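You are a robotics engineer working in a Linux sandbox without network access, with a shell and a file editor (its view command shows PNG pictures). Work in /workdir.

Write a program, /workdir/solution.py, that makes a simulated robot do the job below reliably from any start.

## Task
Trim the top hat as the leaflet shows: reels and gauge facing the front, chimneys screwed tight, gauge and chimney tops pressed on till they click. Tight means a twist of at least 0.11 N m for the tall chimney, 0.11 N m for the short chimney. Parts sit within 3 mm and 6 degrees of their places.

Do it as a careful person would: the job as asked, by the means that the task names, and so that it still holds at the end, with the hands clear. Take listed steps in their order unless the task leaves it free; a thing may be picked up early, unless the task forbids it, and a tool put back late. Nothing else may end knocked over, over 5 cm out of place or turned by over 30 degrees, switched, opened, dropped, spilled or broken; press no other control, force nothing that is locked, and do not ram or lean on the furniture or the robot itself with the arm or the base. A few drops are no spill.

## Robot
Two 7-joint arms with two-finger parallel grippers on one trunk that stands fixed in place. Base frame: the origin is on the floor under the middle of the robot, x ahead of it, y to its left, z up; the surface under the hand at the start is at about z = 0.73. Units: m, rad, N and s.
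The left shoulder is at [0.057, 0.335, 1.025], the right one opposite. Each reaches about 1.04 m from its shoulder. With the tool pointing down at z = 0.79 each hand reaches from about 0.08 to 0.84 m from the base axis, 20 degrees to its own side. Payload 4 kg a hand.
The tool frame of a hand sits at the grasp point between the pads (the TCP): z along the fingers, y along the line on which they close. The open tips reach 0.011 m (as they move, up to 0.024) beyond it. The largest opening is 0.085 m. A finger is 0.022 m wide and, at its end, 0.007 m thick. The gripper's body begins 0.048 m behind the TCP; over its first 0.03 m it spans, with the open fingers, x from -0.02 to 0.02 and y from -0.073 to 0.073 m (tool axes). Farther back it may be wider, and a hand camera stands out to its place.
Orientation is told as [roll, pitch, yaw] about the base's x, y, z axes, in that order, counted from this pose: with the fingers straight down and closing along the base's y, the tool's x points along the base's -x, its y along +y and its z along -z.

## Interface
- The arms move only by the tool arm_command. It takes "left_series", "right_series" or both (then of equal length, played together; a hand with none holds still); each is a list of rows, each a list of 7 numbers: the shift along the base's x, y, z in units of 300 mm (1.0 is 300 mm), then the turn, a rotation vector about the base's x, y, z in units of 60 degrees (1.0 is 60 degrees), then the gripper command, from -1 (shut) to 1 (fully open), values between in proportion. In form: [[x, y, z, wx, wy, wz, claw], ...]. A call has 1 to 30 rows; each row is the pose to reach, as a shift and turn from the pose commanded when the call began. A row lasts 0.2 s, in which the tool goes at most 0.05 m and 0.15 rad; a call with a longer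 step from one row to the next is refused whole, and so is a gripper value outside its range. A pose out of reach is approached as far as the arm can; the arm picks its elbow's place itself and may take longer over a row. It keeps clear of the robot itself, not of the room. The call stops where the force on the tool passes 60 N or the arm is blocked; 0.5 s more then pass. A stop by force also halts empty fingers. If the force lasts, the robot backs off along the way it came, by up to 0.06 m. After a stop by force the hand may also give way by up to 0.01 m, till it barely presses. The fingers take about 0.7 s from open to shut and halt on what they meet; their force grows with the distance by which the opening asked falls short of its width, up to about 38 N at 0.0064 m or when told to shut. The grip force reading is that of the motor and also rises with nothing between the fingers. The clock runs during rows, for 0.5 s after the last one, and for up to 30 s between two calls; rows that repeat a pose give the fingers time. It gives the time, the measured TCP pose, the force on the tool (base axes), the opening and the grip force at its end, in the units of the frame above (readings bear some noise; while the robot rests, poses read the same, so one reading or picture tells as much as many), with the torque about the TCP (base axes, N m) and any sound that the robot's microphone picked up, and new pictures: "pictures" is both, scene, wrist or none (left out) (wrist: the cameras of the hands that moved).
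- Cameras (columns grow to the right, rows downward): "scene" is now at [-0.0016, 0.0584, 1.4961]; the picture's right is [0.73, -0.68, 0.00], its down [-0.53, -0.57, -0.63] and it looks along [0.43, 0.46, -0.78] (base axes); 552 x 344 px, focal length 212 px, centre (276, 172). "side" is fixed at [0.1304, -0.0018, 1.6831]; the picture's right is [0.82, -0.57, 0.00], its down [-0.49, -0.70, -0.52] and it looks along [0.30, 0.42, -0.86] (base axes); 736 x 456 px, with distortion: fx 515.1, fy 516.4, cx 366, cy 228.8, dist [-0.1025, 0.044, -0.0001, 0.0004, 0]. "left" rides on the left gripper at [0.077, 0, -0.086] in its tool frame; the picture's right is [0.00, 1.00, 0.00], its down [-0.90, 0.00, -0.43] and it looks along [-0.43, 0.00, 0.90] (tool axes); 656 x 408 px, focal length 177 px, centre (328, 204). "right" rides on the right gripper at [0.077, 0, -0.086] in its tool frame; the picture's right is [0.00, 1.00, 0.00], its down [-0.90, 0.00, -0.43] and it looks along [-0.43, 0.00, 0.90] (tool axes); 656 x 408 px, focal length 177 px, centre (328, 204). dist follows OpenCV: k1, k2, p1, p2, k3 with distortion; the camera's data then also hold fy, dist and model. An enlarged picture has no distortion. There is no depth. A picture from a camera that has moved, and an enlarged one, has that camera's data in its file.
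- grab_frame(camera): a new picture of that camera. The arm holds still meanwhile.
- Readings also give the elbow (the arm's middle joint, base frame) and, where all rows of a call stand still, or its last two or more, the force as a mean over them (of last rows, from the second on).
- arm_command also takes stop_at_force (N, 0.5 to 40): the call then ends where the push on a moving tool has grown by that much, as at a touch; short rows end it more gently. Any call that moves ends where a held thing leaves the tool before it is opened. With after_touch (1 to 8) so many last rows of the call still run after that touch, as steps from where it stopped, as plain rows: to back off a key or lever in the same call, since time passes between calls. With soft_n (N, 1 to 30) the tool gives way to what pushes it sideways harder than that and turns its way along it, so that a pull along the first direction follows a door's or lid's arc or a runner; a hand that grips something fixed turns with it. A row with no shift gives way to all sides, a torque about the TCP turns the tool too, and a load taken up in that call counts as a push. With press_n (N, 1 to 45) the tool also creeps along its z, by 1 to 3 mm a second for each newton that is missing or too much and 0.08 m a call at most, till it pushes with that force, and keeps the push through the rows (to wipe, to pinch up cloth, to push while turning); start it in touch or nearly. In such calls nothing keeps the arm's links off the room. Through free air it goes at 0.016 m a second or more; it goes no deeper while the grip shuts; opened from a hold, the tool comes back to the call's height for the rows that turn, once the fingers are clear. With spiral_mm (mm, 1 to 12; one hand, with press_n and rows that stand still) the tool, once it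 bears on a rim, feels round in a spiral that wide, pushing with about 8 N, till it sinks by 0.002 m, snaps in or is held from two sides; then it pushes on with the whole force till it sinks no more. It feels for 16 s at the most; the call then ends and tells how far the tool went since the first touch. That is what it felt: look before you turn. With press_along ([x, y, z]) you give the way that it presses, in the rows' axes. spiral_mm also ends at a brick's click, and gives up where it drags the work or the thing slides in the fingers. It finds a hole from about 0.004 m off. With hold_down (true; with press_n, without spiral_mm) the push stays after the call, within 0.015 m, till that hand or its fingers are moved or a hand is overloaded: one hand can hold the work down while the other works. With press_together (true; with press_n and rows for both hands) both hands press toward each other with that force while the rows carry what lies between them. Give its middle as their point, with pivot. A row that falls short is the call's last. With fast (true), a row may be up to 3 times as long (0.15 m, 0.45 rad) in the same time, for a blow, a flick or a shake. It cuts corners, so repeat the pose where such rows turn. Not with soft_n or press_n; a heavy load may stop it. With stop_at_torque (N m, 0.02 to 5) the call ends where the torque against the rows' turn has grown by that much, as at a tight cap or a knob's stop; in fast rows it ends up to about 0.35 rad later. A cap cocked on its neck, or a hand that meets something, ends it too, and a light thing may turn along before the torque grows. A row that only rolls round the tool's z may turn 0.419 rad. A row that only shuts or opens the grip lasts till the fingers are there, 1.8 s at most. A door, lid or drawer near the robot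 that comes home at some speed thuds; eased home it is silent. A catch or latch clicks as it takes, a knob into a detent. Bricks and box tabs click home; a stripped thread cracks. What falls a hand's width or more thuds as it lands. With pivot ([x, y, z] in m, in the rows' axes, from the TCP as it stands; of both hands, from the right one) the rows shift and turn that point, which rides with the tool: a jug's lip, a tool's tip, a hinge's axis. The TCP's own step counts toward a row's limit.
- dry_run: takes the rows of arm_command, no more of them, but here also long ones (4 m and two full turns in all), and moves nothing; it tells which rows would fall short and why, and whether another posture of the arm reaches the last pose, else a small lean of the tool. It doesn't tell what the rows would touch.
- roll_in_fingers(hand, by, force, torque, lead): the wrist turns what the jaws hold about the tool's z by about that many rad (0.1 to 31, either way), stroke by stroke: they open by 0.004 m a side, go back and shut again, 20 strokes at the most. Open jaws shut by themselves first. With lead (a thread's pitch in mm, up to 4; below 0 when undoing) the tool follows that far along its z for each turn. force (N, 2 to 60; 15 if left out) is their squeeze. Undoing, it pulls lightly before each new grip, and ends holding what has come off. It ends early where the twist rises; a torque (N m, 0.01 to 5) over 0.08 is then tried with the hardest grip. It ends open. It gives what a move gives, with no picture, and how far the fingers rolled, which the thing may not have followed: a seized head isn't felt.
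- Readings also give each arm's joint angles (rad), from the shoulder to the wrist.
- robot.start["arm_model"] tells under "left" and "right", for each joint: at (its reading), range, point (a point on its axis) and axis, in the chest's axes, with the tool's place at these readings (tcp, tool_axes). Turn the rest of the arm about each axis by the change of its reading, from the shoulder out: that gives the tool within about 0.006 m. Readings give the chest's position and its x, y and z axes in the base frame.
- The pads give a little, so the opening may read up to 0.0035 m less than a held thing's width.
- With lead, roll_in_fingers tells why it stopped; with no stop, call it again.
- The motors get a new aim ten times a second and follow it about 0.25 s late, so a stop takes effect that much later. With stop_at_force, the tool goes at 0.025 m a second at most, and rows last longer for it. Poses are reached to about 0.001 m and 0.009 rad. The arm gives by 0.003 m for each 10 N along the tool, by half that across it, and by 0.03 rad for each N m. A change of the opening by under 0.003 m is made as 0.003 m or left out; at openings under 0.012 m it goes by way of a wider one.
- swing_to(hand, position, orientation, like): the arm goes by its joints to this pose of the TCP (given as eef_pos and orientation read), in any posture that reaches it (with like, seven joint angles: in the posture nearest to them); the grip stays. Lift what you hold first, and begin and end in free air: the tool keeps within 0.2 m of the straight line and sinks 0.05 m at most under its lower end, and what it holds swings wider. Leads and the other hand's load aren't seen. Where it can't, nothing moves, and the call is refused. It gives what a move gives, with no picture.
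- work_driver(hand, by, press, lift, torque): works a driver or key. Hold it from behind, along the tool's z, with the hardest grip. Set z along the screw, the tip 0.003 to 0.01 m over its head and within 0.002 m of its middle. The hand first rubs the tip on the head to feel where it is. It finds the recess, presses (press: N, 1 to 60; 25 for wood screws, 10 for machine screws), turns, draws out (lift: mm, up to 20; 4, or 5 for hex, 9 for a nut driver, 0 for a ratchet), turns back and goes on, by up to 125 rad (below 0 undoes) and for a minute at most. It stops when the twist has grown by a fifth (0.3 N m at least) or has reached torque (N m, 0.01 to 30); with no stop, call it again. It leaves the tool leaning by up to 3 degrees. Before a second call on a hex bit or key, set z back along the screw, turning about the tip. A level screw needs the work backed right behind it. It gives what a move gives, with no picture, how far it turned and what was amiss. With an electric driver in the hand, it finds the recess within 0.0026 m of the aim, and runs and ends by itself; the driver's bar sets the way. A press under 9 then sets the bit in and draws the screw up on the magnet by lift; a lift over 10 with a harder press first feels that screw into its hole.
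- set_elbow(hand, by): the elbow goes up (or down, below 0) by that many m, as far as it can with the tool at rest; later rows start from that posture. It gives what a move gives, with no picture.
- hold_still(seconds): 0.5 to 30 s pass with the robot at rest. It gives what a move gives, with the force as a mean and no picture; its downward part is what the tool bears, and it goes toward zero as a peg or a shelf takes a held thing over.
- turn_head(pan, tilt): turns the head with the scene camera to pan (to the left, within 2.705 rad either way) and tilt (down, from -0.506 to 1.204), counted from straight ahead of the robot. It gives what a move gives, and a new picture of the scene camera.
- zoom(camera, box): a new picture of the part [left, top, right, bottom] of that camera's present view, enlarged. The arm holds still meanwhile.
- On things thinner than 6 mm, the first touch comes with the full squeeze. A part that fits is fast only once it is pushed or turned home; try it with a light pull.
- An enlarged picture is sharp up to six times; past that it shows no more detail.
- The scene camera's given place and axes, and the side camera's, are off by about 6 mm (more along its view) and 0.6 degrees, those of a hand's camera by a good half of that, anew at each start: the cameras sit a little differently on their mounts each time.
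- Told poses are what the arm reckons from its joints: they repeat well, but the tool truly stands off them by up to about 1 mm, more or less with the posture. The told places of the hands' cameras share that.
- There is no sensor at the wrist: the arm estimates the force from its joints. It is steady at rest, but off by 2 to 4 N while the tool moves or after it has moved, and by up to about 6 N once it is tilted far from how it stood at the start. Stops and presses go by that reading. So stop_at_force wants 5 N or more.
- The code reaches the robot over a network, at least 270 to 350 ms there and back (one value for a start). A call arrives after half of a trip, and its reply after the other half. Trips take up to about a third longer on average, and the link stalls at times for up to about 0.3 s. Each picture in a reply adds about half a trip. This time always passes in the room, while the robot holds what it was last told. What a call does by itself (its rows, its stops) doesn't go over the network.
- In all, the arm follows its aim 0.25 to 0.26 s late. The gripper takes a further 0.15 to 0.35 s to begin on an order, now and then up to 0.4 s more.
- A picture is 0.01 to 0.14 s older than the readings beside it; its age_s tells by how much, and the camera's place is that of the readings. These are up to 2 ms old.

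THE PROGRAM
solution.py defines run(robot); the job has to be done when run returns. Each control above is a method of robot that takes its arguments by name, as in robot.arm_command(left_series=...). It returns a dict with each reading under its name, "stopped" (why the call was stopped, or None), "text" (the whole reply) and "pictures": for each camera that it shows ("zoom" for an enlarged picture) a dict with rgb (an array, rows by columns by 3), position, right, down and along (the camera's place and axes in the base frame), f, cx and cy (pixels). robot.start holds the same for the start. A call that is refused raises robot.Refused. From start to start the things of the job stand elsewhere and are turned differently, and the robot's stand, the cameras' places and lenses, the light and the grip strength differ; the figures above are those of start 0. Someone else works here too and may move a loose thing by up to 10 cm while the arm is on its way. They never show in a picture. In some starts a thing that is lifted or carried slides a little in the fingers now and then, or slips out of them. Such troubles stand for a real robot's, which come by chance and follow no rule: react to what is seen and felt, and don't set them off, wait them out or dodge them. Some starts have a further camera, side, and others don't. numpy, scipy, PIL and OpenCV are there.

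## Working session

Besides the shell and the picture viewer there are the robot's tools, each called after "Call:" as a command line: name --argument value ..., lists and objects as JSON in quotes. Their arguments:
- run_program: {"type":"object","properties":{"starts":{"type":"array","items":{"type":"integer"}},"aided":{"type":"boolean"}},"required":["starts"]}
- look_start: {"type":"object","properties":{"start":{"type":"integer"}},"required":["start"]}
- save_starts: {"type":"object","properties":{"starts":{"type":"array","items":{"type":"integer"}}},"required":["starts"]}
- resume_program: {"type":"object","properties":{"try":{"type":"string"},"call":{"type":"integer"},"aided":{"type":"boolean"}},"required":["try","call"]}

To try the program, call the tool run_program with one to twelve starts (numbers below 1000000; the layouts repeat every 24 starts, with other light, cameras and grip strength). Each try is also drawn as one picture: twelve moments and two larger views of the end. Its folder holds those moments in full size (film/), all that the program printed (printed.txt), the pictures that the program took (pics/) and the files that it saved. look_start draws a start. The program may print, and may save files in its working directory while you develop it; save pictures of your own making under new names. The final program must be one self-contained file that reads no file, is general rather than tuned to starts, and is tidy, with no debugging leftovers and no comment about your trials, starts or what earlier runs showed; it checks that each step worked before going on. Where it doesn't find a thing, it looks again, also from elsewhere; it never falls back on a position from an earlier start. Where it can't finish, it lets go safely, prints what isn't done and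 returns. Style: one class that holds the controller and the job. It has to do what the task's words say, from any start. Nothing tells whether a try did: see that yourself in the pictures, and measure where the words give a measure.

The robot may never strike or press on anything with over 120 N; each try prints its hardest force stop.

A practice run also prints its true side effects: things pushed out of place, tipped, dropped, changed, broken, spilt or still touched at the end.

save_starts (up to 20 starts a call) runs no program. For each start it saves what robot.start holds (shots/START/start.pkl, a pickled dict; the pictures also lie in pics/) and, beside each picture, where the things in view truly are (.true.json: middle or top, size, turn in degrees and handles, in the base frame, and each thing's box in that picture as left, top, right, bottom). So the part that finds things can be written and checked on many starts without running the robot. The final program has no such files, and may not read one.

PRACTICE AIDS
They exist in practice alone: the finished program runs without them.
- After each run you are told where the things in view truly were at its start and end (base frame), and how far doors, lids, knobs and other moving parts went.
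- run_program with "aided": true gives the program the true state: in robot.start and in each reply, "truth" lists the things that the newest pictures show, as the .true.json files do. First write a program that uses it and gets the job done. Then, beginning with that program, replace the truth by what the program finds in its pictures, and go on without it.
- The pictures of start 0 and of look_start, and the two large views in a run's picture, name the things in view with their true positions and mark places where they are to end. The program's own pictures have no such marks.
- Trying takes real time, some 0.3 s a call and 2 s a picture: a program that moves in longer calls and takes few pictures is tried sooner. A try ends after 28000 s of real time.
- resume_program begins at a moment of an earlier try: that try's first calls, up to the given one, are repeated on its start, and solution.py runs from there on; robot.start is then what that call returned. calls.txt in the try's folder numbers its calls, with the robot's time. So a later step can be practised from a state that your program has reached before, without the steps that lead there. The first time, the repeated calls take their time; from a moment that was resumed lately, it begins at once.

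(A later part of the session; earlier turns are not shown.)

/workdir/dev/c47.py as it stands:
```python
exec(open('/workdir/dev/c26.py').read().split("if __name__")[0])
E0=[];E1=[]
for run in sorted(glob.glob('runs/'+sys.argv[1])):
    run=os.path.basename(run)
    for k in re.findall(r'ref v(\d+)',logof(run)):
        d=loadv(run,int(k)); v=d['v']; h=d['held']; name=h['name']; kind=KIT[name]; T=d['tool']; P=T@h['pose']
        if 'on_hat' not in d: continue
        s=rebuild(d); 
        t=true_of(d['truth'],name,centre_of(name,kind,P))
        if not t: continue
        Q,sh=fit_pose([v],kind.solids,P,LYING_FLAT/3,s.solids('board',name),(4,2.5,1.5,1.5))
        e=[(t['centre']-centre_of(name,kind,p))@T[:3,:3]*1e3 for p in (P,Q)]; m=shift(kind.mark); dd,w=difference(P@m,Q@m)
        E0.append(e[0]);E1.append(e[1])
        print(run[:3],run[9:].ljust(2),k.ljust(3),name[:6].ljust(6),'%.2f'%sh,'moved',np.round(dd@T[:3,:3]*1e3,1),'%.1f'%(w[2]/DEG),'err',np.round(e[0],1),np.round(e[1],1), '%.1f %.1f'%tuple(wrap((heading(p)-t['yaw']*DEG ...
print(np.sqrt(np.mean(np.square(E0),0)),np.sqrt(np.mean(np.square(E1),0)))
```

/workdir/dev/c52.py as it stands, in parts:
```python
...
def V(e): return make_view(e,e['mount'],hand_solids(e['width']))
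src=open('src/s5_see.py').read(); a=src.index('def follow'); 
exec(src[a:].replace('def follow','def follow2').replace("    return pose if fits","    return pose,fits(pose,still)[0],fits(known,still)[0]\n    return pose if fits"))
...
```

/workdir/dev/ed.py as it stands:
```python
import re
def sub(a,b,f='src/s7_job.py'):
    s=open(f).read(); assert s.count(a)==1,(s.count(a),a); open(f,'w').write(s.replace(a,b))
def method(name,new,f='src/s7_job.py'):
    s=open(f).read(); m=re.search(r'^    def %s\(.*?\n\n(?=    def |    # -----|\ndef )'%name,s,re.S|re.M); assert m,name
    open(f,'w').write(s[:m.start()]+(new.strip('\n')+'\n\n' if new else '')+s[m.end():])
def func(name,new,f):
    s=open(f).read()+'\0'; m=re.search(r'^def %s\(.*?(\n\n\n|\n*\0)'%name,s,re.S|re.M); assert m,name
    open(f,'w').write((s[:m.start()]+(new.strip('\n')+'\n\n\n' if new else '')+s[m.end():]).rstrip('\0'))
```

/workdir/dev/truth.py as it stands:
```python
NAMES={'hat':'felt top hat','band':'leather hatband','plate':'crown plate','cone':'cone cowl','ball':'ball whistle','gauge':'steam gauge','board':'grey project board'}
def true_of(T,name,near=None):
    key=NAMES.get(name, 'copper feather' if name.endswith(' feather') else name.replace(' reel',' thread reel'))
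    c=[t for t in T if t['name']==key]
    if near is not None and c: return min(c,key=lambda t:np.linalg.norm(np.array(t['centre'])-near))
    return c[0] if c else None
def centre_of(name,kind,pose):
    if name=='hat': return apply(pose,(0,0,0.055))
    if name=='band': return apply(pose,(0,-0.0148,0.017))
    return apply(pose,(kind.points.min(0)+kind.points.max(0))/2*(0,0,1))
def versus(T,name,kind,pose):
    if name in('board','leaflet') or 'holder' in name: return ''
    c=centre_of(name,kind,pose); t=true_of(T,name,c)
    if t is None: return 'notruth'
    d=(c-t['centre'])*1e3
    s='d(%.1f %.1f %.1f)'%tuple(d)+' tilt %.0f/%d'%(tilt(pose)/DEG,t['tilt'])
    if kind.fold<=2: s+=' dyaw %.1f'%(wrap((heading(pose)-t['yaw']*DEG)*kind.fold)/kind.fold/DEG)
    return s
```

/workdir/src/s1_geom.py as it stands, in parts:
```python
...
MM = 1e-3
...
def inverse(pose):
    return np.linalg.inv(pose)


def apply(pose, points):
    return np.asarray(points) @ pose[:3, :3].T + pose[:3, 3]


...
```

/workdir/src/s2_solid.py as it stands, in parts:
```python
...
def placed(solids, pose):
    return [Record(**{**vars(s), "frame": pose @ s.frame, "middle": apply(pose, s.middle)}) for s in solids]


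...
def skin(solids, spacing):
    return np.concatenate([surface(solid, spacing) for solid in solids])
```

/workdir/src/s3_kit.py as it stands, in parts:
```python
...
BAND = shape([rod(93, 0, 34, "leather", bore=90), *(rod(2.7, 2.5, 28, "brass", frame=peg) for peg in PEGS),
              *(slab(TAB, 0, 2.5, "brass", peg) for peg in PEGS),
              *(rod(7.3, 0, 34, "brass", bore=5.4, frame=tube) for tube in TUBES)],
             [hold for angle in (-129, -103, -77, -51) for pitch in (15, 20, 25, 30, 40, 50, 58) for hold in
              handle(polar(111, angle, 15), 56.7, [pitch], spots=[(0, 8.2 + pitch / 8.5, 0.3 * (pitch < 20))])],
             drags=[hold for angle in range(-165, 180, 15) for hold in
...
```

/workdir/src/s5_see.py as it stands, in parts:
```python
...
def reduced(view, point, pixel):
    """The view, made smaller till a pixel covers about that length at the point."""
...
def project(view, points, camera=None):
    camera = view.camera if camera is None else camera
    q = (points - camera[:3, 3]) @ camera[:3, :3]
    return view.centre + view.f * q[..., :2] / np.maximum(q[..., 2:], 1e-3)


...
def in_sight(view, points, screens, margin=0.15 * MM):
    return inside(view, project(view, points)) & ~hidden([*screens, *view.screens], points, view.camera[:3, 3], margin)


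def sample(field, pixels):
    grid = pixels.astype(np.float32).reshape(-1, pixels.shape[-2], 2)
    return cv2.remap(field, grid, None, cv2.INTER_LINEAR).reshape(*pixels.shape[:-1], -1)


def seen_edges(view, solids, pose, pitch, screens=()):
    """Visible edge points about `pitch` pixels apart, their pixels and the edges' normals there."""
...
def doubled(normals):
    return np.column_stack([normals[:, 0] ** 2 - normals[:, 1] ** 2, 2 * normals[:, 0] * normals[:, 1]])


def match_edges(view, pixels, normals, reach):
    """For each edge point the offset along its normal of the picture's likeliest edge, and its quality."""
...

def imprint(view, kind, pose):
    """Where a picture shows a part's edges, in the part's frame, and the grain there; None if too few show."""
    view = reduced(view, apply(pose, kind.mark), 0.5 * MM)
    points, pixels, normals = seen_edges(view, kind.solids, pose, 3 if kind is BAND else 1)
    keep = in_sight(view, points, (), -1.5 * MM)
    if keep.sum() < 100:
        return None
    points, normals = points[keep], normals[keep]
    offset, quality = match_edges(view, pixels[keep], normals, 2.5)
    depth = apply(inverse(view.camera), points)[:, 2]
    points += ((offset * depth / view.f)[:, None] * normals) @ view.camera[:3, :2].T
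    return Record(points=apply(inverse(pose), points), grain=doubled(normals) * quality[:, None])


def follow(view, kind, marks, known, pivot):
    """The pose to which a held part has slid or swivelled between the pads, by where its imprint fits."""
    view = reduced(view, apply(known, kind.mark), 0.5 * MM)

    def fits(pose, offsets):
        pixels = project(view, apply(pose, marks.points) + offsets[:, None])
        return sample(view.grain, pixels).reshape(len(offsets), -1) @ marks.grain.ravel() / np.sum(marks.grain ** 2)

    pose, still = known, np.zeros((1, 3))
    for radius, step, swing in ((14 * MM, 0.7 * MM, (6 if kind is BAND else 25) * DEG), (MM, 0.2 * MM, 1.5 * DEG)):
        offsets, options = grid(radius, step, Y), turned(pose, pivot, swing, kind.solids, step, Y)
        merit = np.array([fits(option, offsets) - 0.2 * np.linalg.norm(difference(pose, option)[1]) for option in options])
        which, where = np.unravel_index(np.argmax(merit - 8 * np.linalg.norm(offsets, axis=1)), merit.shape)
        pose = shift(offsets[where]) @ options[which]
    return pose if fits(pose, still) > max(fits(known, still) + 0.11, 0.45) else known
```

```bash
cd /workdir; cat > /tmp/e.py <<'E'
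exec(open('/workdir/dev/ed.py').read())
f='src/s5_see.py'
func('imprint','''
def imprint(view, kind, pose):
    """Where a picture shows a part's edges and markings, in the part's frame, and the grain there.

    None if too little of the part shows.
    """
    view, solids = reduced(view, apply(pose, kind.mark), 0.5 * MM), placed(kind.solids, pose)
    rims, pixels, normals = seen_edges(view, kind.solids, pose, 3 if kind is BAND else 1)
    keep = in_sight(view, rims, (), -1.5 * MM)
    if keep.sum() < 100:
        return None
    rims, normals = rims[keep], normals[keep]
    offset, quality = match_edges(view, pixels[keep], normals, 2.5)
    depth = apply(inverse(view.camera), rims)[:, 2]
    rims += ((offset * depth / view.f)[:, None] * normals) @ view.camera[:3, :2].T
    faces = skin(solids, (1.2 if kind is BAND else 0.6) * MM)
    faces = faces[in_sight(view, faces, solids) & in_sight(view, faces, (), -1.5 * MM)]
    faces = faces[np.unique(np.round(project(view, faces)), axis=0, return_index=True)[1]]
    grain = sample(view.grain, project(view, faces)[:, None])[:, 0]
    best = np.argsort(-np.linalg.norm(grain, axis=1))[:min(500, len(faces) // 2)]
    return Record(points=apply(inverse(pose), np.vstack([rims, faces[best]])),
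                  grain=np.vstack([doubled(normals) * quality[:, None], grain[best]]))
''',f)
sub("    return pose if fits(pose, still) > max(fits(known, still) + 0.11, 0.45) else known",
"""    slide = np.linalg.norm(apply(pose, kind.mark) - apply(known, kind.mark))
    return pose if fits(pose, still) > max(fits(known, still) + min(0.08 + 15 * slide, 0.2), 0.42) else known""",f)
E
python3 /tmp/e.py; OMP_NUM_THREADS=1 python3 dev/c47.py '0[34]*' 2>&1 | grep -v "^0[23][0-5]" | grep -v "blue r" | tail -120
```

```text
036 1  83  cone   0.75 moved [-0.5  0.4 -0. ] -0.0 err [0.6 0.2 0. ] [ 1.1 -0.2  0. ] 
036 1  89  ball   0.54 moved [-0.3  0.2  0. ] 0.0 err [1.2 0.4 0.3] [1.6 0.2 0.3] 
036 1  95  gauge  0.65 moved [-1.1  0.3 -0. ] -0.0 err [0.6 0.  0. ] [ 1.8 -0.3  0. ] 0.4 0.3
036 1  100 gauge  0.48 moved [-0.7  0.  -0.1] 0.0 err [ 0.4 -0.2 -0.4] [ 1.1 -0.2 -0.2] 0.1 0.1
036 1  107 gauge  0.51 moved [-0.6  0.  -0.1] -0.0 err [0.2 0.1 0.6] [0.8 0.1 0.7] 0.4 0.4
037 2  65  short  0.64 moved [-0.1 -0.7 -0. ] -0.0 err [1.2 0.5 0.3] [1.3 1.2 0.3] 
037 2  72  tall c 0.69 moved [-0.6 -0.8 -0.2] -0.0 err [1.  0.4 0.2] [1.6 1.2 0.4] 
037 2  81  cone   0.87 moved [-0.1 -0.5 -0. ] -0.0 err [1.6 0.2 0.4] [1.7 0.7 0.4] 
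037 2  87  ball   0.58 moved [-0.4 -0.5 -0.1] -0.0 err [ 2.  -0.3  0.8] [2.5 0.2 0.9] 
037 2  93  gauge  0.52 moved [-0.4 -0.5 -0.1] -0.0 err [ 1.6 -0.3  0.4] [2.  0.2 0.5] 0.2 0.2
038 9  25  band   0.75 moved [0.5 0.1 0.2] 0.3 err [ 1.3 -0.3  0.5] [ 0.7 -0.4  0.3] -0.2 0.1
038 9  30  plate  0.85 moved [ 0.4 -0.1  0. ] -0.0 err [1.  0.4 0.5] [0.7 0.5 0.5] 0.0 -0.0
038 9  35  gauge  0.79 moved [-0.8 -0.  -0. ] 0.0 err [ 0.9 -0.1 -0. ] [ 1.7 -0.1 -0. ] 0.2 0.2
038 9  42  right  0.59 moved [0.2 0.2 0. ] 0.0 err [ 2.2  0.7 -0. ] [ 2.   0.5 -0. ] 0.4 0.4
038 9  47  left f 0.60 moved [-0.1 -0.  -0. ] 0.1 err [ 2.   0.3 -0. ] [ 2.1  0.3 -0. ] 0.3 0.4
039 27 32  band   0.69 moved [-0.6 -0.4 -0.2] 0.2 err [-0.5 -0.4 -0.1] [ 0.1 -0.   0.1] -1.0 -0.8
039 27 37  red re 0.79 moved [-0.2 -0.4 -0. ] -0.0 err [ 0.5 -0.3  0.2] [0.6 0.1 0.2] 
039 27 42  yellow 0.62 moved [-0.7 -0.3 -0. ] 0.0 err [-0.1 -0.   0.1] [0.7 0.2 0.1] 
039 27 47  green  0.66 moved [-0.3 -0.1 -0. ] -0.0 err [0.1 0.1 0.1] [0.4 0.2 0.1] 
039 27 61  purple 0.68 moved [-0.4 -0.3 -0. ] -0.0 err [ 0.5 -0.   0.1] [1.  0.3 0.1] 
039 27 66  plate  0.81 moved [-0.3 -0.2 -0.1] -0.0 err [ 0.9 -0.1 -0.2] [ 1.2  0.2 -0.1] 0.2 0.2
039 30 35  band   0.76 moved [ 0.1 -0.3  0.1] 0.1 err [-0.1 -0.3  0. ] [-0.3  0.  -0. ] -0.1 -0.0
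039 30 40  red re 0.55 moved [0.1 0.  0. ] -0.0 err [ 0.9 -0.2  0.1] [ 0.8 -0.2  0.1] 
039 30 45  yellow 0.75 moved [-0.3  0.1 -0.1] -0.0 err [-0.1  0.1  0.1] [0.2 0.  0.2] 
039 32 32  band   0.60 moved [-0.2  0.3 -0.1] -0.2 err [0.8 0.2 0.3] [ 1.  -0.1  0.4] -0.1 -0.3
039 32 37  red re 0.79 moved [ 0.3 -0.3  0.1] -0.0 err [1.5 0.4 0.5] [1.2 0.6 0.4] 
039 32 42  yellow 0.61 moved [-0.6 -0.3 -0. ] -0.0 err [ 0.6 -0.5  0.1] [ 1.2 -0.2  0.1] 
039 32 47  green  0.55 moved [-0.5 -0.3 -0. ] -0.0 err [ 0.3 -0.7  0.1] [ 0.8 -0.4  0.1] 
039 32 59  purple 0.60 moved [ 0.7 -0.1  0. ] -0.0 err [ 3.3 -0.4  0.1] [ 2.5 -0.4  0.1] 
039 32 66  plate  0.80 moved [-0.  -0.2 -0. ] -0.3 err [ 0.9 -0.1 -0.3] [ 0.9 -0.  -0.3] 0.1 -0.2
039 32 71  short  0.59 moved [-0.4 -0.3  0. ] -0.1 err [ 1.8 -0.5 -0.2] [ 2.1 -0.3 -0.2] 
039 32 74  short  0.69 moved [ 0.7  0.2 -0.4] -0.3 err [ 2.3 -0.2  0.6] [ 1.6 -0.4  0.9] 
039 32 81  tall c 0.66 moved [-0.4 -0.4 -0.1] 0.0 err [ 0.9 -0.2  0.3] [1.3 0.2 0.4] 
039 32 90  cone   0.72 moved [-0.4 -0.2 -0.1] -0.0 err [ 1.2 -0.5  0.3] [ 1.6 -0.3  0.4] 
039 32 96  ball   0.48 moved [-0.4 -0.2 -0.1] 0.0 err [1.  0.  0.5] [1.3 0.2 0.6] 
039 32 102 gauge  0.41 moved [-0.2 -0.2 -0.1] -0.0 err [ 1.1 -0.6  0.7] [ 1.3 -0.4  0.8] 0.0 0.0
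039 32 108 right  0.21 moved [0.2 0.  0.1] 0.0 err [-1.  -0.  -0.3] [-1.1 -0.1 -0.3] -0.2 -0.2
039 32 114 left f 0.56 moved [-0.4  0.1 -0. ] -0.0 err [-0.  -0.1  0.1] [ 0.4 -0.2  0.1] -0.1 -0.1
039 35 25  band   0.69 moved [ 0.4 -0.3  0.2] 0.2 err [ 0.2 -0.7  0.1] [-0.2 -0.4 -0.1] -0.3 -0.0
039 35 30  red re 0.71 moved [ 0.1 -0.   0. ] -0.0 err [-0.1  0.3 -0.1] [-0.1  0.3 -0.1] 
039 35 35  yellow 0.81 moved [-0.5 -0.3 -0.1] -0.0 err [-0.9  0.  -0.3] [-0.3  0.3 -0.1] 
039 35 40  green  0.77 moved [-0.2 -0.2 -0.1] -0.0 err [ 0.2 -0.4  0. ] [ 0.5 -0.2  0.1] 
039 35 53  purple 0.66 moved [-0.5 -0.2 -0. ] 0.0 err [-0.3  0.2 -0. ] [ 0.2  0.4 -0. ] 
039 35 58  plate  0.83 moved [-0.  -0.2  0. ] 0.2 err [ 0.5 -0.4  0.5] [ 0.5 -0.1  0.4] -0.4 -0.2
039 35 63  short  0.52 moved [ 0.2 -0.5  0.1] 0.2 err [-0.2  0.4  0.2] [-0.4  0.9  0.1] 
039 35 66  short  0.52 moved [-0.1  0.1 -0.2] 0.2 err [-0.3 -0.  -0.5] [-0.1 -0.1 -0.2] 
039 35 73  tall c 0.60 moved [0.1 0.1 0. ] 0.0 err [ 0.   0.4 -0. ] [-0.1  0.3 -0. ] 
039 35 80  cone   0.83 moved [-0.3 -0.1  0. ] 0.0 err [ 0.4 -0.1 -0. ] [ 0.7 -0.  -0. ] 
039 35 88  ball   0.64 moved [-0.7  0.1 -0. ] 0.0 err [-0.1 -0.2  0.3] [ 0.6 -0.4  0.3] 
040 28 30  band   0.63 moved [ 0.1 -0.2  0. ] 0.0 err [0.9 0.6 0.2] [0.9 0.9 0.2] 0.4 0.4
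040 28 35  red re 0.88 moved [-0.1 -0.4 -0. ] -0.0 err [ 0.9 -0.2  0.5] [1.  0.2 0.5] 
040 28 40  yellow 0.69 moved [-0.6 -0.1 -0.2] -0.0 err [1.5 0.1 0.4] [2.1 0.2 0.5] 
040 28 45  green  0.62 moved [-1.2 -0.2 -0. ] -0.0 err [ 0.8 -0.1 -0. ] [ 2.   0.1 -0. ] 
040 29 28  band   0.63 moved [ 0.  -0.2  0. ] -0.1 err [-0.   0.6 -0. ] [-0.1  0.8 -0. ] 0.1 -0.1
040 29 33  red re 0.75 moved [-0.2 -0.9 -0. ] -0.0 err [-0.1  0.4  0.1] [0.  1.3 0.1] 
040 29 38  yellow 0.57 moved [-0.5 -0.7 -0. ] -0.0 err [-0.1 -0.2  0.1] [0.4 0.4 0.1] 
040 29 45  green  0.55 moved [-0.3 -0.7 -0. ] -0.0 err [-0.4  0.2  0.1] [-0.1  0.9  0.1] 
040 29 103 purple 0.64 moved [-0.3 -0.6 -0. ] -0.0 err [-0.5  0.1  0.1] [-0.2  0.7  0.1] 
040 29 108 plate  0.74 moved [-0.2  0.4 -0.1] 0.0 err [ 1.2 -0.1 -0.1] [ 1.4 -0.5  0. ] -0.1 -0.1
040 29 113 plate  0.81 moved [-0.1  0.6 -0.1] 0.7 err [ 1.5  0.1 -0.6] [ 1.4 -0.4 -0.6] -0.8 -0.1
040 29 118 short  0.61 moved [ 0.  -0.1  0. ] 0.0 err [ 1.1 -0.4  0.4] [ 1.1 -0.3  0.4] 
040 29 125 tall c 0.66 moved [ 0.3 -1.1  0.1] 0.0 err [0.1 0.6 0.2] [-0.2  1.7  0.1] 
040 29 136 cone   0.87 moved [-0.3 -0.8 -0.1] -0.0 err [0.1 0.1 0.2] [0.4 0.8 0.2] 
040 29 142 ball   0.50 moved [ 0.  -0.5  0. ] -0.0 err [0.7 0.9 0.6] [0.7 1.4 0.6] 
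040 29 159 ball   0.47 moved [ 0.  -0.5  0. ] -0.0 err [ 0.8 -0.2  0.6] [0.8 0.3 0.6] 
040 29 169 gauge  0.41 moved [-0.1 -0.5 -0. ] 0.2 err [ 0.2 -0.1  0.2] [0.3 0.4 0.3] 0.2 0.4
040 34 46  band   0.74 moved [0.1 0.4 0.1] 0.0 err [ 0.4 -0.6  0.1] [ 0.3 -1.   0. ] 0.1 0.1
040 34 51  red re 0.77 moved [-0.5 -0.3 -0.1] -0.0 err [0.4 0.8 0.1] [0.9 1.  0.2] 
040 34 56  red re 0.76 moved [-0.1 -0.1 -0. ] -0.0 err [-0.1  0.5 -0.1] [ 0.   0.5 -0. ] 
040 34 61  yellow 0.59 moved [-0.4 -0.2 -0. ] -0.0 err [ 0.3 -0.2 -0. ] [ 0.6  0.1 -0. ] 
040 34 66  green  0.60 moved [-1.6 -0.1 -0. ] 0.0 err [-0.8 -0.2 -0. ] [ 0.8 -0.  -0. ] 
040 34 76  purple 0.66 moved [-0.6 -0.1 -0. ] -0.0 err [ 0.6  0.2 -0. ] [ 1.2  0.3 -0. ] 
040 34 81  plate  0.74 moved [ 0.1  0.6 -0. ] -0.9 err [ 2.1  0.4 -0.9] [ 2.3 -0.1 -0.8] 1.3 0.4
040 34 86  short  0.56 moved [-0.2  0.2 -0.1] 0.0 err [1.3 0.3 0.3] [1.5 0.  0.4] 
040 34 93  tall c 0.78 moved [ 0.3 -0.2  0.2] 0.0 err [1.7 0.2 0.9] [1.4 0.4 0.8] 
040 34 102 cone   0.93 moved [ 0.1 -0.2  0.1] -0.0 err [0.7 0.2 0.3] [0.6 0.5 0.3] 
040 34 108 ball   0.47 moved [-0.2  0.2 -0.1] 0.0 err [ 1.7 -0.4  0.7] [ 1.9 -0.6  0.7] 
040 34 114 gauge  0.48 moved [-0.2 -1.  -0.1] 0.1 err [1.5 0.2 0.5] [1.7 1.2 0.5] 0.5 0.6
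040 34 120 right  0.00 moved [0. 0. 0.] 0.0 err [1.1 0.6 0.3] [1.1 0.6 0.3] -0.3 -0.3
040 34 121 right  0.00 moved [0. 0. 0.] 0.0 err [ 0.9  0.8 -0.2] [ 0.9  0.8 -0.2] -0.2 -0.2
040 34 125 left f 0.58 moved [-0.3 -0.1 -0. ] 0.1 err [ 1.1  0.3 -0. ] [ 1.4  0.4 -0. ] 0.0 0.1
040 34 129 left f 0.00 moved [0. 0. 0.] 0.0 err [ 0.2 -0.2  0.1] [ 0.2 -0.2  0.1] -0.0 -0.0
040 34 130 left f 0.00 moved [0. 0. 0.] 0.0 err [-0.3  0.3 -0.2] [-0.3  0.3 -0.2] 0.4 0.4
040 35 25  band   0.71 moved [ 0.8 -0.9  0.3] 0.7 err [ 0.6 -0.4  0.2] [-0.3  0.4 -0.1] -1.0 -0.3
040 35 30  red re 0.70 moved [-0.3 -0.2 -0.1] -0.0 err [-0.3 -0.7 -0.1] [ 0.  -0.5 -0. ] 
040 35 35  yellow 0.77 moved [-0.1 -0.2 -0. ] 0.0 err [-0.1 -0.1 -0.1] [-0.1  0.1 -0.1] 
040 35 40  green  0.75 moved [ 0.2 -0.1  0.1] -0.0 err [ 0.7 -0.2  0.1] [ 0.5 -0.1  0.1] 
040 35 50  purple 0.66 moved [-0.4 -0.3 -0. ] -0.0 err [ 0.4 -0.1 -0.1] [ 0.8  0.1 -0. ] 
040 35 55  plate  0.82 moved [-0.2 -0.1  0. ] 0.1 err [0.1 0.1 0.4] [0.3 0.2 0.4] -0.3 -0.2
040 35 60  short  0.51 moved [0.4 0.7 0.1] -0.1 err [-0.7  0.9  0.5] [-1.   0.2  0.3] 
040 35 63  short  0.48 moved [-0.1 -0.5 -0.2] -0.3 err [-0.8  0.3 -1. ] [-0.7  0.8 -0.8] 
040 35 70  tall c 0.61 moved [ 0.3 -0.4 -0. ] 0.0 err [ 0.2  0.2 -0.1] [-0.   0.5 -0.1] 
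040 35 77  cone   0.84 moved [-0.2 -0.1  0. ] -0.0 err [ 0.2  0.7 -0.1] [ 0.4  0.8 -0.1] 
040 35 83  ball   0.66 moved [-0.4 -0.1 -0. ] -0.0 err [ 0.5 -0.3  0.3] [ 0.8 -0.2  0.3] 
040 35 89  gauge  0.45 moved [-0.8 -0.2  0.5] 0.1 err [ 2.6 -8.7 -1.3] [ 3.5 -8.5 -1.8] 51.5 51.6
[1.0414 0.8147 1.0836] [1.2018 0.8814 1.0704]
```

```bash
cd /workdir; cat > dev/c53.py <<'E'
import re,glob,sys,os
for run in sorted(glob.glob('runs/03[6-9]*')+glob.glob('runs/04*')):
    f=run+'/log.txt' if os.path.exists(run+'/log.txt') else run+'/printed.txt'
    t=open(f).read(); out=[]
    for blk in t.split('BRING ')[1:]:
        name=blk.split('\n')[0]
        if 'ref v' not in blk: continue
        blk=blk.split('SCREW')[0].split('PRESS')[0]
        n=len(re.findall(r'inhand v|BLIND',blk)); out.append('%s%s:%d%s'%(name[:3],name[-1],n,'' if 'put: above' in blk else 'X'))
    print(run[5:],*out)
E
python3 dev/c53.py; grep -n "BRING green" -A32 runs/040_start28/log.txt | cut -c1-200 | head -60;  grep -n "BRING ball" -A60 runs/040_start29/log.txt | cut -c1-220 | head -100
```

```text
036_start1 cone:1 ball:1 gaue:1 gaue:1 gaue:1
037_start2 shoy:1 taly:1 cone:1 ball:1 gaue:1
038_start0
038_start11
038_start6
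038_start9 band:1 plae:1 gaue:1 rigr:1 lefr:1
039_start27 band:1 redl:1 yell:1 grel:1 blul:4 purl:1 plae:1
039_start30 band:1 redl:1 yell:0X
039_start32 band:1 redl:1 yell:1 grel:1 blul:4 purl:4 plae:1 shoy:1 shoy:1 taly:1 cone:1 ball:1 gaue:1 rigr:1 lefr:1
039_start35 band:1 redl:1 yell:1 grel:1 blul:1 blul:1 purl:1 plae:1 shoy:1 shoy:1 taly:1 cone:2 ball:1
040_start28 band:1 redl:1 yell:1 grel:4 blul:9 blul:9 blul:9 blul:9
040_start29 band:1 redl:1 yell:2 grel:2 blul:9 blul:9 blul:9 blul:4 purl:1 plae:0X plae:1 shoy:1 taly:2 cone:1 ball:9X ball:4 gaue:3
040_start34 band:1 redl:0X redl:1 yell:1 grel:1 blul:1 purl:1 plae:1 shoy:1 taly:1 cone:1 ball:1 gaue:1 rigr:0 lefr:1 lefr:0
040_start35 band:1 redl:1 yell:1 grel:1 blul:1 purl:1 plae:1 shoy:1 shoy:1 taly:1 cone:1 ball:1 gaue:1
48:[104|275] BRING green reel
49-[104|275] PLAN green reel left lean 0/0 w 27.5  0.6s
50-[106|280]   locate v44 green reel True 0.77 0.77 moved [0.5 1.2 0. ] 0.0 err d(-0.0 0.8 -0.0) tilt 0/0
51-[109|285]   grip 26.7
52-[110|285]   ref v45 SLID [-1.2 -0.   0. ] true-est tool [ 2.   0.1 -0. ] tilt 0/0
53-[113|291]   inhand v46  true-est tool [ 2.  -0.4 -1.7] tilt 0/0
54-[114|291]   locate v47 band True 0.57 0.57 0.58 moved [-0.2  0.1  0. ] 0.0 err d(-0.6 1.1 -0.0) tilt 0/0 dyaw 0.5
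55-[116|297]     arm_command stopped: stopped in row 5 (left hand): the force on the tool changed by as much as was asked; the commanded pose now lies on the row's line, as far along as the tool got F
56-[119|300]   inhand v48  true-est tool [ 2.4  0.2 -0. ] tilt 0/0
57-[120|300]   locate v49 band True 0.49 0.49 0.53 moved [0.8 0.1 0. ] 0.0 err d(0.2 1.2 -0.0) tilt 0/0 dyaw 0.5
58-[122|305]     arm_command stopped: stopped in row 5 (left hand): the force on the tool changed by as much as was asked; the commanded pose now lies on the row's line, as far along as the tool got F
59-[123|306]   BLIND v49  true-est tool [-49.2   0.6  -9.7] tilt 0/0
60-[125|309]     arm_command stopped: stopped in row 5 (left hand): the force on the tool changed by as much as was asked; the commanded pose now lies on the row's line, as far along as the tool got F
61-[126|310]   BLIND v49  true-est tool [-50.2   1.6 -10.2] tilt 0/0
62-[128|314]   put: above goal [-1.4 -0.1  0.3]
63-[131|317]   locate v50 band True 0.77 0.76 0.00 moved [-0.6  0.4  0. ] 0.1 err d(0.6 1.6 -0.0) tilt 0/0 dyaw 0.6
64-[131|317]   seating v50 green reel True 0.74 0.75 0.68 TRUE in hat [  -1 -111   25] foot 7 yaw 38 tilt 0
65-[131|317] BRING blue reel
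66-[131|317] PLAN blue reel left lean 0/0 w 27.5  0.7s
67-[134|323]   locate v51 blue reel True 0.73 0.73 moved [0.2 1.1 0. ] 0.0 err d(-0.6 0.9 -0.0) tilt 0/0
68-[137|328]   grip 28.1
69-[138|328]   ref v52 SLID [-0.8  0.   0. ] true-est tool [ 1.8  0.1 -0.1] tilt 0/0
70-[141|333]   inhand v53 SLID [-4.3  3.4 -3.3] true-est tool [ 6.3  0.9 -4.2] tilt 0/3
71-[142|333]   locate v54 band True 0.65 0.65 0.56 moved [-0.4  0.7  0. ] 0.2 err d(0.2 2.3 -0.0) tilt 0/0 dyaw 0.8
72-[144|338]     arm_command stopped: stopped in row 6 (left hand): the force on the tool changed by as much as was asked; the commanded pose now lies on the row's line, as far along as the tool got F
73-[147|342]   inhand v55  true-est tool [ 6.6  0.8 -3. ] tilt 3/0
74-[148|342]   locate v56 band True 0.56 0.56 0.60 moved [ 0.2 -0.3  0. ] 0.2 err d(0.4 2.0 -0.0) tilt 0/0 dyaw 1.0
75-[150|347]     arm_command stopped: stopped in row 5 (left hand): the force on the tool changed by as much as was asked; the commanded pose now lies on the row's line, as far along as the tool got F
76-[152|348]   inhand v57  true-est tool [ 6.2  0.6 -3.9] tilt 3/0
77-[154|352]     arm_command stopped: stopped in row 6 (left hand): the force on the tool changed by as much as was asked; the commanded pose now lies on the row's line, as far along as the tool got F
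78-[155|354]   BLIND v57  true-est tool [ 4.1  0.9 -3.9] tilt 3/1
79-[157|357]     arm_command stopped: stopped in row 6 (left hand): the force on the tool changed by as much as was asked; the commanded pose now lies on the row's line, as far along as the tool got F
80-[159|358]   inhand v58  true-est tool [ 6.7  0.2 -4.3] tilt 2/0
274:[564|1129] BRING ball
275-[564|1129] PLAN ball left lean 15/15 w 22.0  0.0s
276-[566|1132]   locate v141 ball True 0.63 0.63 moved [-0.9  1.   0. ] 0.0 err d(0.4 0.7 0.4) tilt 0/0
277-[569|1137]   grip 20.3
278-[570|1137]   ref v142 SLID [0. 0. 0.] true-est tool [0.7 1.4 0.6] tilt 1/0
279-[573|1142]   inhand v143 SLID [0.  0.9 0. ] true-est tool [0.1 0.6 1.3] tilt 0/0
280-[574|1142]   locate v144 short chimney True 0.56 0.56 0.55 moved [-0.6 -1.2  0. ] 0.0 err d(-0.2 0.2 0.6) tilt 0/0
281-[576|1148]     arm_command stopped: stopped in row 4 (left hand): the force on the tool changed by as much as was asked; the commanded pose now lies on the row's line, as far along as the tool got F [-2.7 -1.1  1.1] 
282-[579|1152]   inhand v145  true-est tool [-0.7  0.5  2.7] tilt 0/0
283-[580|1152]   locate v146 short chimney True 0.56 0.56 0.54 moved [0.1 0.6 0. ] 0.1 err d(-0.1 0.9 0.6) tilt 0/0
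284-[582|1157]     arm_command stopped: stopped in row 5 (left hand): the force on the tool changed by as much as was asked; the commanded pose now lies on the row's line, as far along as the tool got F [-0.8 -2.9  1.2] 
285-[584|1158]   inhand v147  true-est tool [-0.1  0.8  2.1] tilt 1/0
286-[586|1162]     arm_command stopped: stopped in row 5 (left hand): the force on the tool changed by as much as was asked; the commanded pose now lies on the row's line, as far along as the tool got F [-1.4 -1.7  2.5] 
287-[588|1163]   inhand v148  true-est tool [-0.3 -0.1  1.7] tilt 5/0
288-[590|1166]     arm_command stopped: stopped in row 5 (left hand): the force on the tool changed by as much as was asked; the commanded pose now lies on the row's line, as far along as the tool got F [-0.4 -1.1  1.4] 
289-[592|1168]   inhand v149  true-est tool [0.1 0.9 2.9] tilt 1/0
290-[594|1171]     arm_command stopped: stopped in row 5 (left hand): the force on the tool changed by as much as was asked; the commanded pose now lies on the row's line, as far along as the tool got F [-1.3 -0.6  2.6] 
291-[597|1174]   inhand v150  true-est tool [0.1 1.2 1.8] tilt 1/0
292-[598|1174]   locate v151 short chimney True 0.57 0.57 0.54 moved [-0.1 -0.1  0. ] 0.1 err d(0.8 0.7 0.6) tilt 0/0
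293-[600|1180]     arm_command stopped: stopped in row 6 (left hand): the force on the tool changed by as much as was asked; the commanded pose now lies on the row's line, as far along as the tool got F [-0.6 -0.6  3.4] 
294-[602|1181]   inhand v152  true-est tool [-0.5  0.2  1.8] tilt 2/0
295-[604|1184]     arm_command stopped: stopped in row 6 (left hand): the force on the tool changed by as much as was asked; the commanded pose now lies on the row's line, as far along as the tool got F [-0.9 -2.   0.6] 
296-[606|1186]   inhand v153  true-est tool [-0.  -0.2  2.1] tilt 3/0
297-[608|1189]     arm_command stopped: stopped in row 5 (left hand): the force on the tool changed by as much as was asked; the commanded pose now lies on the row's line, as far along as the tool got F [-0.9 -1.8  0.5] 
298-[609|1190] TROUBLE the ball won't go onto its place
299-[612|1197]   inhand v154  true-est tool [-27.3   3.   13.3] tilt 0/0
300-[613|1198]     arm_command stopped: stopped in row 1 (left hand): the held thing left the tool; the commanded pose is now the measured one F [-0.5 -2.1  0.9] 
301-[613|1198] TROUBLE the ball slipped out of the fingers
302:[613|1198] BRING ball
303-[619|1206] round 155 157 left [ 326. -123.] ['ball']
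304-[619|1206]   ok ball 0.70 missing []
305:[619|1206] BRING ball
306-[619|1206] PLAN ball left lean 15/15 w 22.0  0.0s
307-[621|1211]   locate v158 ball True 0.69 0.70 moved [1.3 0.7 0. ] 0.0 err d(0.7 1.0 0.4) tilt 0/0
308-[624|1216]   grip 21.6
309-[625|1216]   ref v159  true-est tool [ 0.8 -0.2  0.6] tilt 0/0
310-[628|1222]   inhand v160  true-est tool [0.6 0.3 0.4] tilt 1/0
311-[629|1222]   locate v161 short chimney True 0.55 0.55 0.52 moved [ 0.1 -0.2  0. ] 0.0 err d(-0.1 0.6 0.6) tilt 0/0
312-[631|1227]     arm_command stopped: stopped in row 5 (left hand): the force on the tool changed by as much as was asked; the commanded pose now lies on the row's line, as far along as the tool got F [-0.9 -2.6  4.1] 
313-[634|1231]   inhand v162  true-est tool [ 0.4 -0.   0.3] tilt 1/0
314-[635|1231]   locate v163 short chimney True 0.56 0.56 0.54 moved [ 0.1 -0.2  0. ] 0.0 err d(0.0 0.4 0.6) tilt 0/0
315-[637|1237]     arm_command stopped: stopped in row 5 (left hand): the force on the tool changed by as much as was asked; the commanded pose now lies on the row's line, as far along as the tool got F [-0.9 -2.2  3.2] 
316-[639|1239]   inhand v164  true-est tool [ 0.7 -0.3  0.5] tilt 2/0
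317-[641|1242]     arm_command stopped: stopped in row 5 (left hand): the force on the tool changed by as much as was asked; the commanded pose now lies on the row's line, as far along as the tool got F [-2.7 -0.6  3. ] 
318-[643|1244]   inhand v165  true-est tool [0.4 0.3 0.5] tilt 2/0
319-[645|1249]   put: above goal [-1.4 -0.5 -0. ]
320-[648|1252]   locate v166 short chimney True 0.56 0.56 0.46 moved [-0.5  1.4  0. ] 0.0 err d(-0.5 1.8 0.6) tilt 0/0
321-[648|1252]   seating v166 ball True 0.83 0.84 0.59 TRUE in hat [ 35  16 145] foot 132 yaw -60 tilt 0
322-[648|1252] PRESS ball
323-[650|1255]   locate v167 ball True 0.62 0.62 0.86 moved [ 0.1 -1.8  0. ] 0.2 err d(0.6 -0.1 0.4) tilt 0/0
324-[656|1265]     arm_command stopped: None F [-3.7 -0.1 15. ] ['heard: snap']
325-[657|1267]   pressed lean 20 True
326-[657|1267] BRING gauge
327-[657|1267] PLAN gauge left lean 30/30 w 38.0  0.1s
328-[659|1270]   locate v168 gauge True 0.73 0.73 0.71 moved [0.8 1.4 0. ] 0.8 err d(0.0 0.5 0.1) tilt 0/0 dyaw 0.2
329-[662|1276]   grip 37.7
330-[663|1276]   ref v169  true-est tool [ 0.2 -0.1  0.2] tilt 2/0
331-[666|1283]   inhand v170 SLID [ 2.5 -1.3  3.6] true-est tool [-2.5  1.1  0.7] tilt 2/4
332-[667|1283]   locate v171 plate True 0.55 0.55 0.76 moved [-0.6  3.7  0. ] 0.2 err d(-0.4 1.2 0.1) tilt 0/0 dyaw 0.9
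333-[669|1289]     arm_command stopped: stopped in row 7 (left hand): the force on the tool changed by as much as was asked; the commanded pose now lies on the row's line, as far along as the tool got F [-2.1 -1.2  5.9] 
334-[670|1290]     arm_command stopped: stopped in row 2 (left hand): the force on the tool changed by as much as was asked; the commanded pose now lies on the row's line, as far along as the tool got F [-1.3 -3.8  4.1] 
335-[671|1292]     arm_command stopped: stopped in row 5 (left hand): the force on the tool changed by as much as was asked; the commanded pose now lies on the row's line, as far along as the tool got F [ 0.2 -2.3  1.5] 
336-[674|1295]   inhand v172 SLID [ 2.1  0.5 -7.7] true-est tool [-3.8  1.  -3.1] tilt 20/8
337-[675|1295]   locate v173 plate True 0.55 0.56 0.72 moved [ 1.3 -0.5  0. ] 0.2 err d(-0.1 0.7 0.1) tilt 0/0 dyaw 0.7
338-[677|1300]     arm_command stopped: stopped in row 5 (left hand): the force on the tool changed by as much as was asked; the commanded pose now lies on the row's line, as far along as the tool got F [-1.2 -3.9  2.5] 
339-[679|1301]   inhand v174 SLID [0.7 0.  0. ] true-est tool [-5.2  1.1 -3.7] tilt 14/0
340-[681|1305]     arm_command stopped: stopped in row 7 (left hand): the force on the tool changed by as much as was asked; the commanded pose now lies on the row's line, as far along as the tool got F [-4.6 -1.6  4.2] 
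341-[681|1305]   put: above goal [-0.1  0.2  1.8]
342-[684|1308]   locate v175 plate True 0.68 0.68 0.91 moved [ 0.6 -0.   0. ] 0.1 err d(0.5 0.7 0.1) tilt 0/0 dyaw 0.8
343-[684|1308]   seating v175 gauge False 0.08 0.13 0.19 TRUE in hat [  8 -14 117] foot 89 yaw 9 tilt 122
344-[686|1312]   locate v176 plate True 0.49 0.48 0.68 moved [ 0.3 -0.1  0. ] 0.4 err d(0.8 0.5 0.1) tilt 0/0 dyaw 0.4
345-[686|1312]   seating v176 gauge False 0.18 0.22 0.18 TRUE in hat [  9 -13 116] foot 89 yaw 11 tilt 120
346-[686|1312] TROUBLE the gauge isn't on the hat
347-[686|1312] BRING gauge
348-[687|1312]   locate v177 plate True 0.49 0.48 0.66 moved [-0.  -0.2  0. ] 0.1 err d(0.8 0.4 0.1) tilt 0/0 dyaw 0.4
349-[687|1312]   seating v177 gauge False 0.18 0.28 0.19 TRUE in hat [  9 -13 116] foot 89 yaw 11 tilt 120
350-[689|1315]   locate v178 plate True 0.44 0.43 0.67 moved [-0.6 -0.2  0. ] 0.1 err d(0.2 0.2 0.1) tilt 0/0 dyaw 0.5
351-[689|1315]   seating v178 gauge False 0.12 0.28 0.19 TRUE in hat [  9 -13 116] foot 89 yaw 11 tilt 120
352-[689|1315] TROUBLE the gauge isn't on the hat
```

```bash
cd /workdir; grep -l spiral dev/*.py src_bak*/* 2>/dev/null; grep -rn "spiral" runs/*/calls.txt | cut -c1-200 | head; ls -d src_bak*; sed -n 1,12p runs/040_start29/log.txt | cut -c1-200; grep -n "BRING gauge" -A16 runs/040_start35/log.txt | cut -c1-220 | head -40
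```

```text
src_bak27
src_bak32
src_bak38
src_bak39
src_bak40
[5|12] hat d(-1.7 -4.7 0.1) tilt 0/0 dyaw -0.4
[12|27] calibrated left ['left'] [-2.6 -1.4 -0.6] [-0.4  -0.21 -0.08] d(-0.2 -0.7 0.1) tilt 0/0 dyaw 0.3
[14|29] card v5 0.92 [ 15. 185.] 0.8
[22|52] calibrated right ['left', 'right'] [-3.6  0.8  3.1] [-0.04 -0.07 -0.16] d(-0.9 -0.9 0.1) tilt 0/0 dyaw 0.2
[37|65] round 9 20 right [ 130. -110.] ['band', 'red reel', 'yellow reel', 'green reel', 'blue reel']
[41|103] close 21 22 right [179. 123.] ['band', 'gauge', 'right feather', 'left feather', 'gauge holder']
[45|124] close 23 24 right [315. 127.] ['band', 'left feather', 'second feather holder']
[50|165] round 25 26 left [-320.    0.] ['band']
[50|165]   found left feather d(0.9 -0.3 0.1) tilt 0/0 dyaw 16.6 0.59
[50|165]   ok shoy 0.61 cone 0.79 taly 0.62 plae 0.62 redl 0.75 purl 0.64 blul 0.69 grel 0.65 yell 0.58 ball 0.64 gaue 0.73 rigr 0.68 band 0.62 missing []
[50|165] BRING band
[50|165] PLAN band left lean 25/25 w 56.7  0.0s
147:[307|807] BRING gauge
148-[307|807] PLAN gauge left lean 29/60 w 38.0 (stop) 0.8s
149-[309|814]   locate v88 gauge True 0.60 0.59 moved [0.4 0.8 0.6] 3.1 err d(-0.2 10.5 -0.0) tilt 92/90 dyaw 55.5
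150-[312|820]   grip 37.5
151-[313|820]   ref v89  true-est tool [ 2.6 -8.7 -1.3] tilt 90/92
152-[317|831]   inhand v90 SLID [-4.5  5.7 -1.5] true-est tool [ 5.8 -8.9 -6.2] tilt 52/1
153-[318|831]   locate v91 gauge holder True 0.79 0.79 moved [1.2 0.7 0. ] 0.0 err 
154-[320|837]   put: above goal [ 0.8  0.2 -1.8]
155:[322|840] BRING gauge
156-[322|840] PLAN gauge left lean 0/0 w 38.0  0.2s
157-[325|850]   locate v92 gauge False 0.16 0.33 moved [0. 0. 0.] 0.0 err d(-13.6 -0.4 5.9) tilt 0/43 dyaw 1.0
158-[325|850] TROUBLE the gauge isn't where it was
159:[325|850] BRING gauge
160-[331|859] round 93 95 left [178. 121.] ['gauge']
161-[335|875] close 96 97 left [135. 174.] ['gauge']
162-[339|885] close 98 99 left [170. 174.] ['gauge']
163-[343|899] close 100 101 left [ 92. 175.] ['gauge']
164-[358|920] round 102 113 left [ 130. -110.] ['gauge']
165-[362|941] close 114 115 left [176. 120.] ['gauge']
166-[367|957] round 116 117 left [-320.   -0.] ['gauge']
167-[371|973] round 118 119 left [ 290. -150.] ['gauge']
168-[376|991] close 120 121 left [ 382. -203.] ['gauge']
169-[381|1024] swing left [-1.84  0.48 -1.85  1.67  0.46  1.6   0.04] psi 43
170-[383|1028] close 122 123 left [ 218. -202.] ['gauge']
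171-[387|1041] close 124 125 left [ 350. -203.] ['gauge']
172-[391|1057] close 126 127 left [ 308. -203.] ['gauge']
173-[396|1073] round 128 129 left [  60. -160.] ['gauge']
174-[400|1086] round 130 131 left [310. 240.] ['gauge']
175-[404|1098] close 132 133 left [205. 176.] ['gauge']
```

```bash
cd /workdir; sed -n 1,14p runs/040_start35/log.txt | cut -c1-220; cat dev/c22.py; OMP_NUM_THREADS=1 python3 dev/c22.py 040_start35:88 040_start35:89 040_start35:90 040_start35:92
```

```text
[1|9] swing right [-1.84  0.48 -1.84  1.67  0.46  1.6   0.05] psi 43
[2|17] swing left [-1.83  0.48 -1.84  1.67  0.46  1.61  0.04] psi 44
[4|20] hat d(3.2 -4.5 -0.0) tilt 0/0 dyaw -0.7
[10|34] calibrated left ['left'] [-2.7  1.6 -3.8] [-0.22 -0.2  -0.07] d(0.5 -0.8 -0.1) tilt 0/0 dyaw -0.7
[12|36] card v5 0.90 [  5. 185.] -0.5
[27|55] round 6 17 left [ 130. -110.] ['band', 'red reel', 'yellow reel', 'green reel', 'blue reel']
[31|93] close 18 19 left [339.  13.] ['band', 'short chimney', 'gauge']
[35|112] close 20 21 left [199.  93.] ['band', 'gauge']
[39|150] round 22 23 left [-320.   -0.] ['band']
[39|150]   found gauge d(-0.5 9.6 0.8) tilt 89/90 dyaw 55.8 0.49
[39|150]   ok plae 0.78 rigr 0.64 cone 0.79 blul 0.67 redl 0.77 purl 0.69 taly 0.73 grel 0.75 yell 0.73 lefr 0.57 ball 0.81 shoy 0.57 band 0.63 missing []
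[39|150] BRING band
[39|150] PLAN band left lean 20/20 w 56.7  0.1s
[41|156]   locate v24 band True 0.67 0.67 moved [0.5 0.  0. ] 0.1 err d(-0.2 0.2 0.0) tilt 0/0 dyaw -0.0
exec(open('/workdir/dev/lib.py').read()); exec(open('/workdir/dev/truth.py').read())
KINDS={**KIT,'hat':HAT,'board':BOARD,'leaflet':CARD}
ims=[];lab=[]
for a in sys.argv[1:]:
    run,k=a.split(':'); d=loadv(run,int(k)); v=d['v']
    S=[s for n,(p,e) in d['things'].items() if n not in('board','leaflet',d['held'] and d['held']['name']) for s in placed(KINDS[n].solids,p)]
    if d['held']: S+=placed(KINDS[d['held']['name']].solids,d['tool']@d['held']['pose'])
    S.sort(key=lambda s:-np.linalg.norm(s.middle-v.camera[:3,3]))
    ims.append(draw(v,[(S,np.eye(4))])); lab.append(a+' f%.0f'%v.f)
sheet(ims,'dev/a.png',2,None,lab)
```

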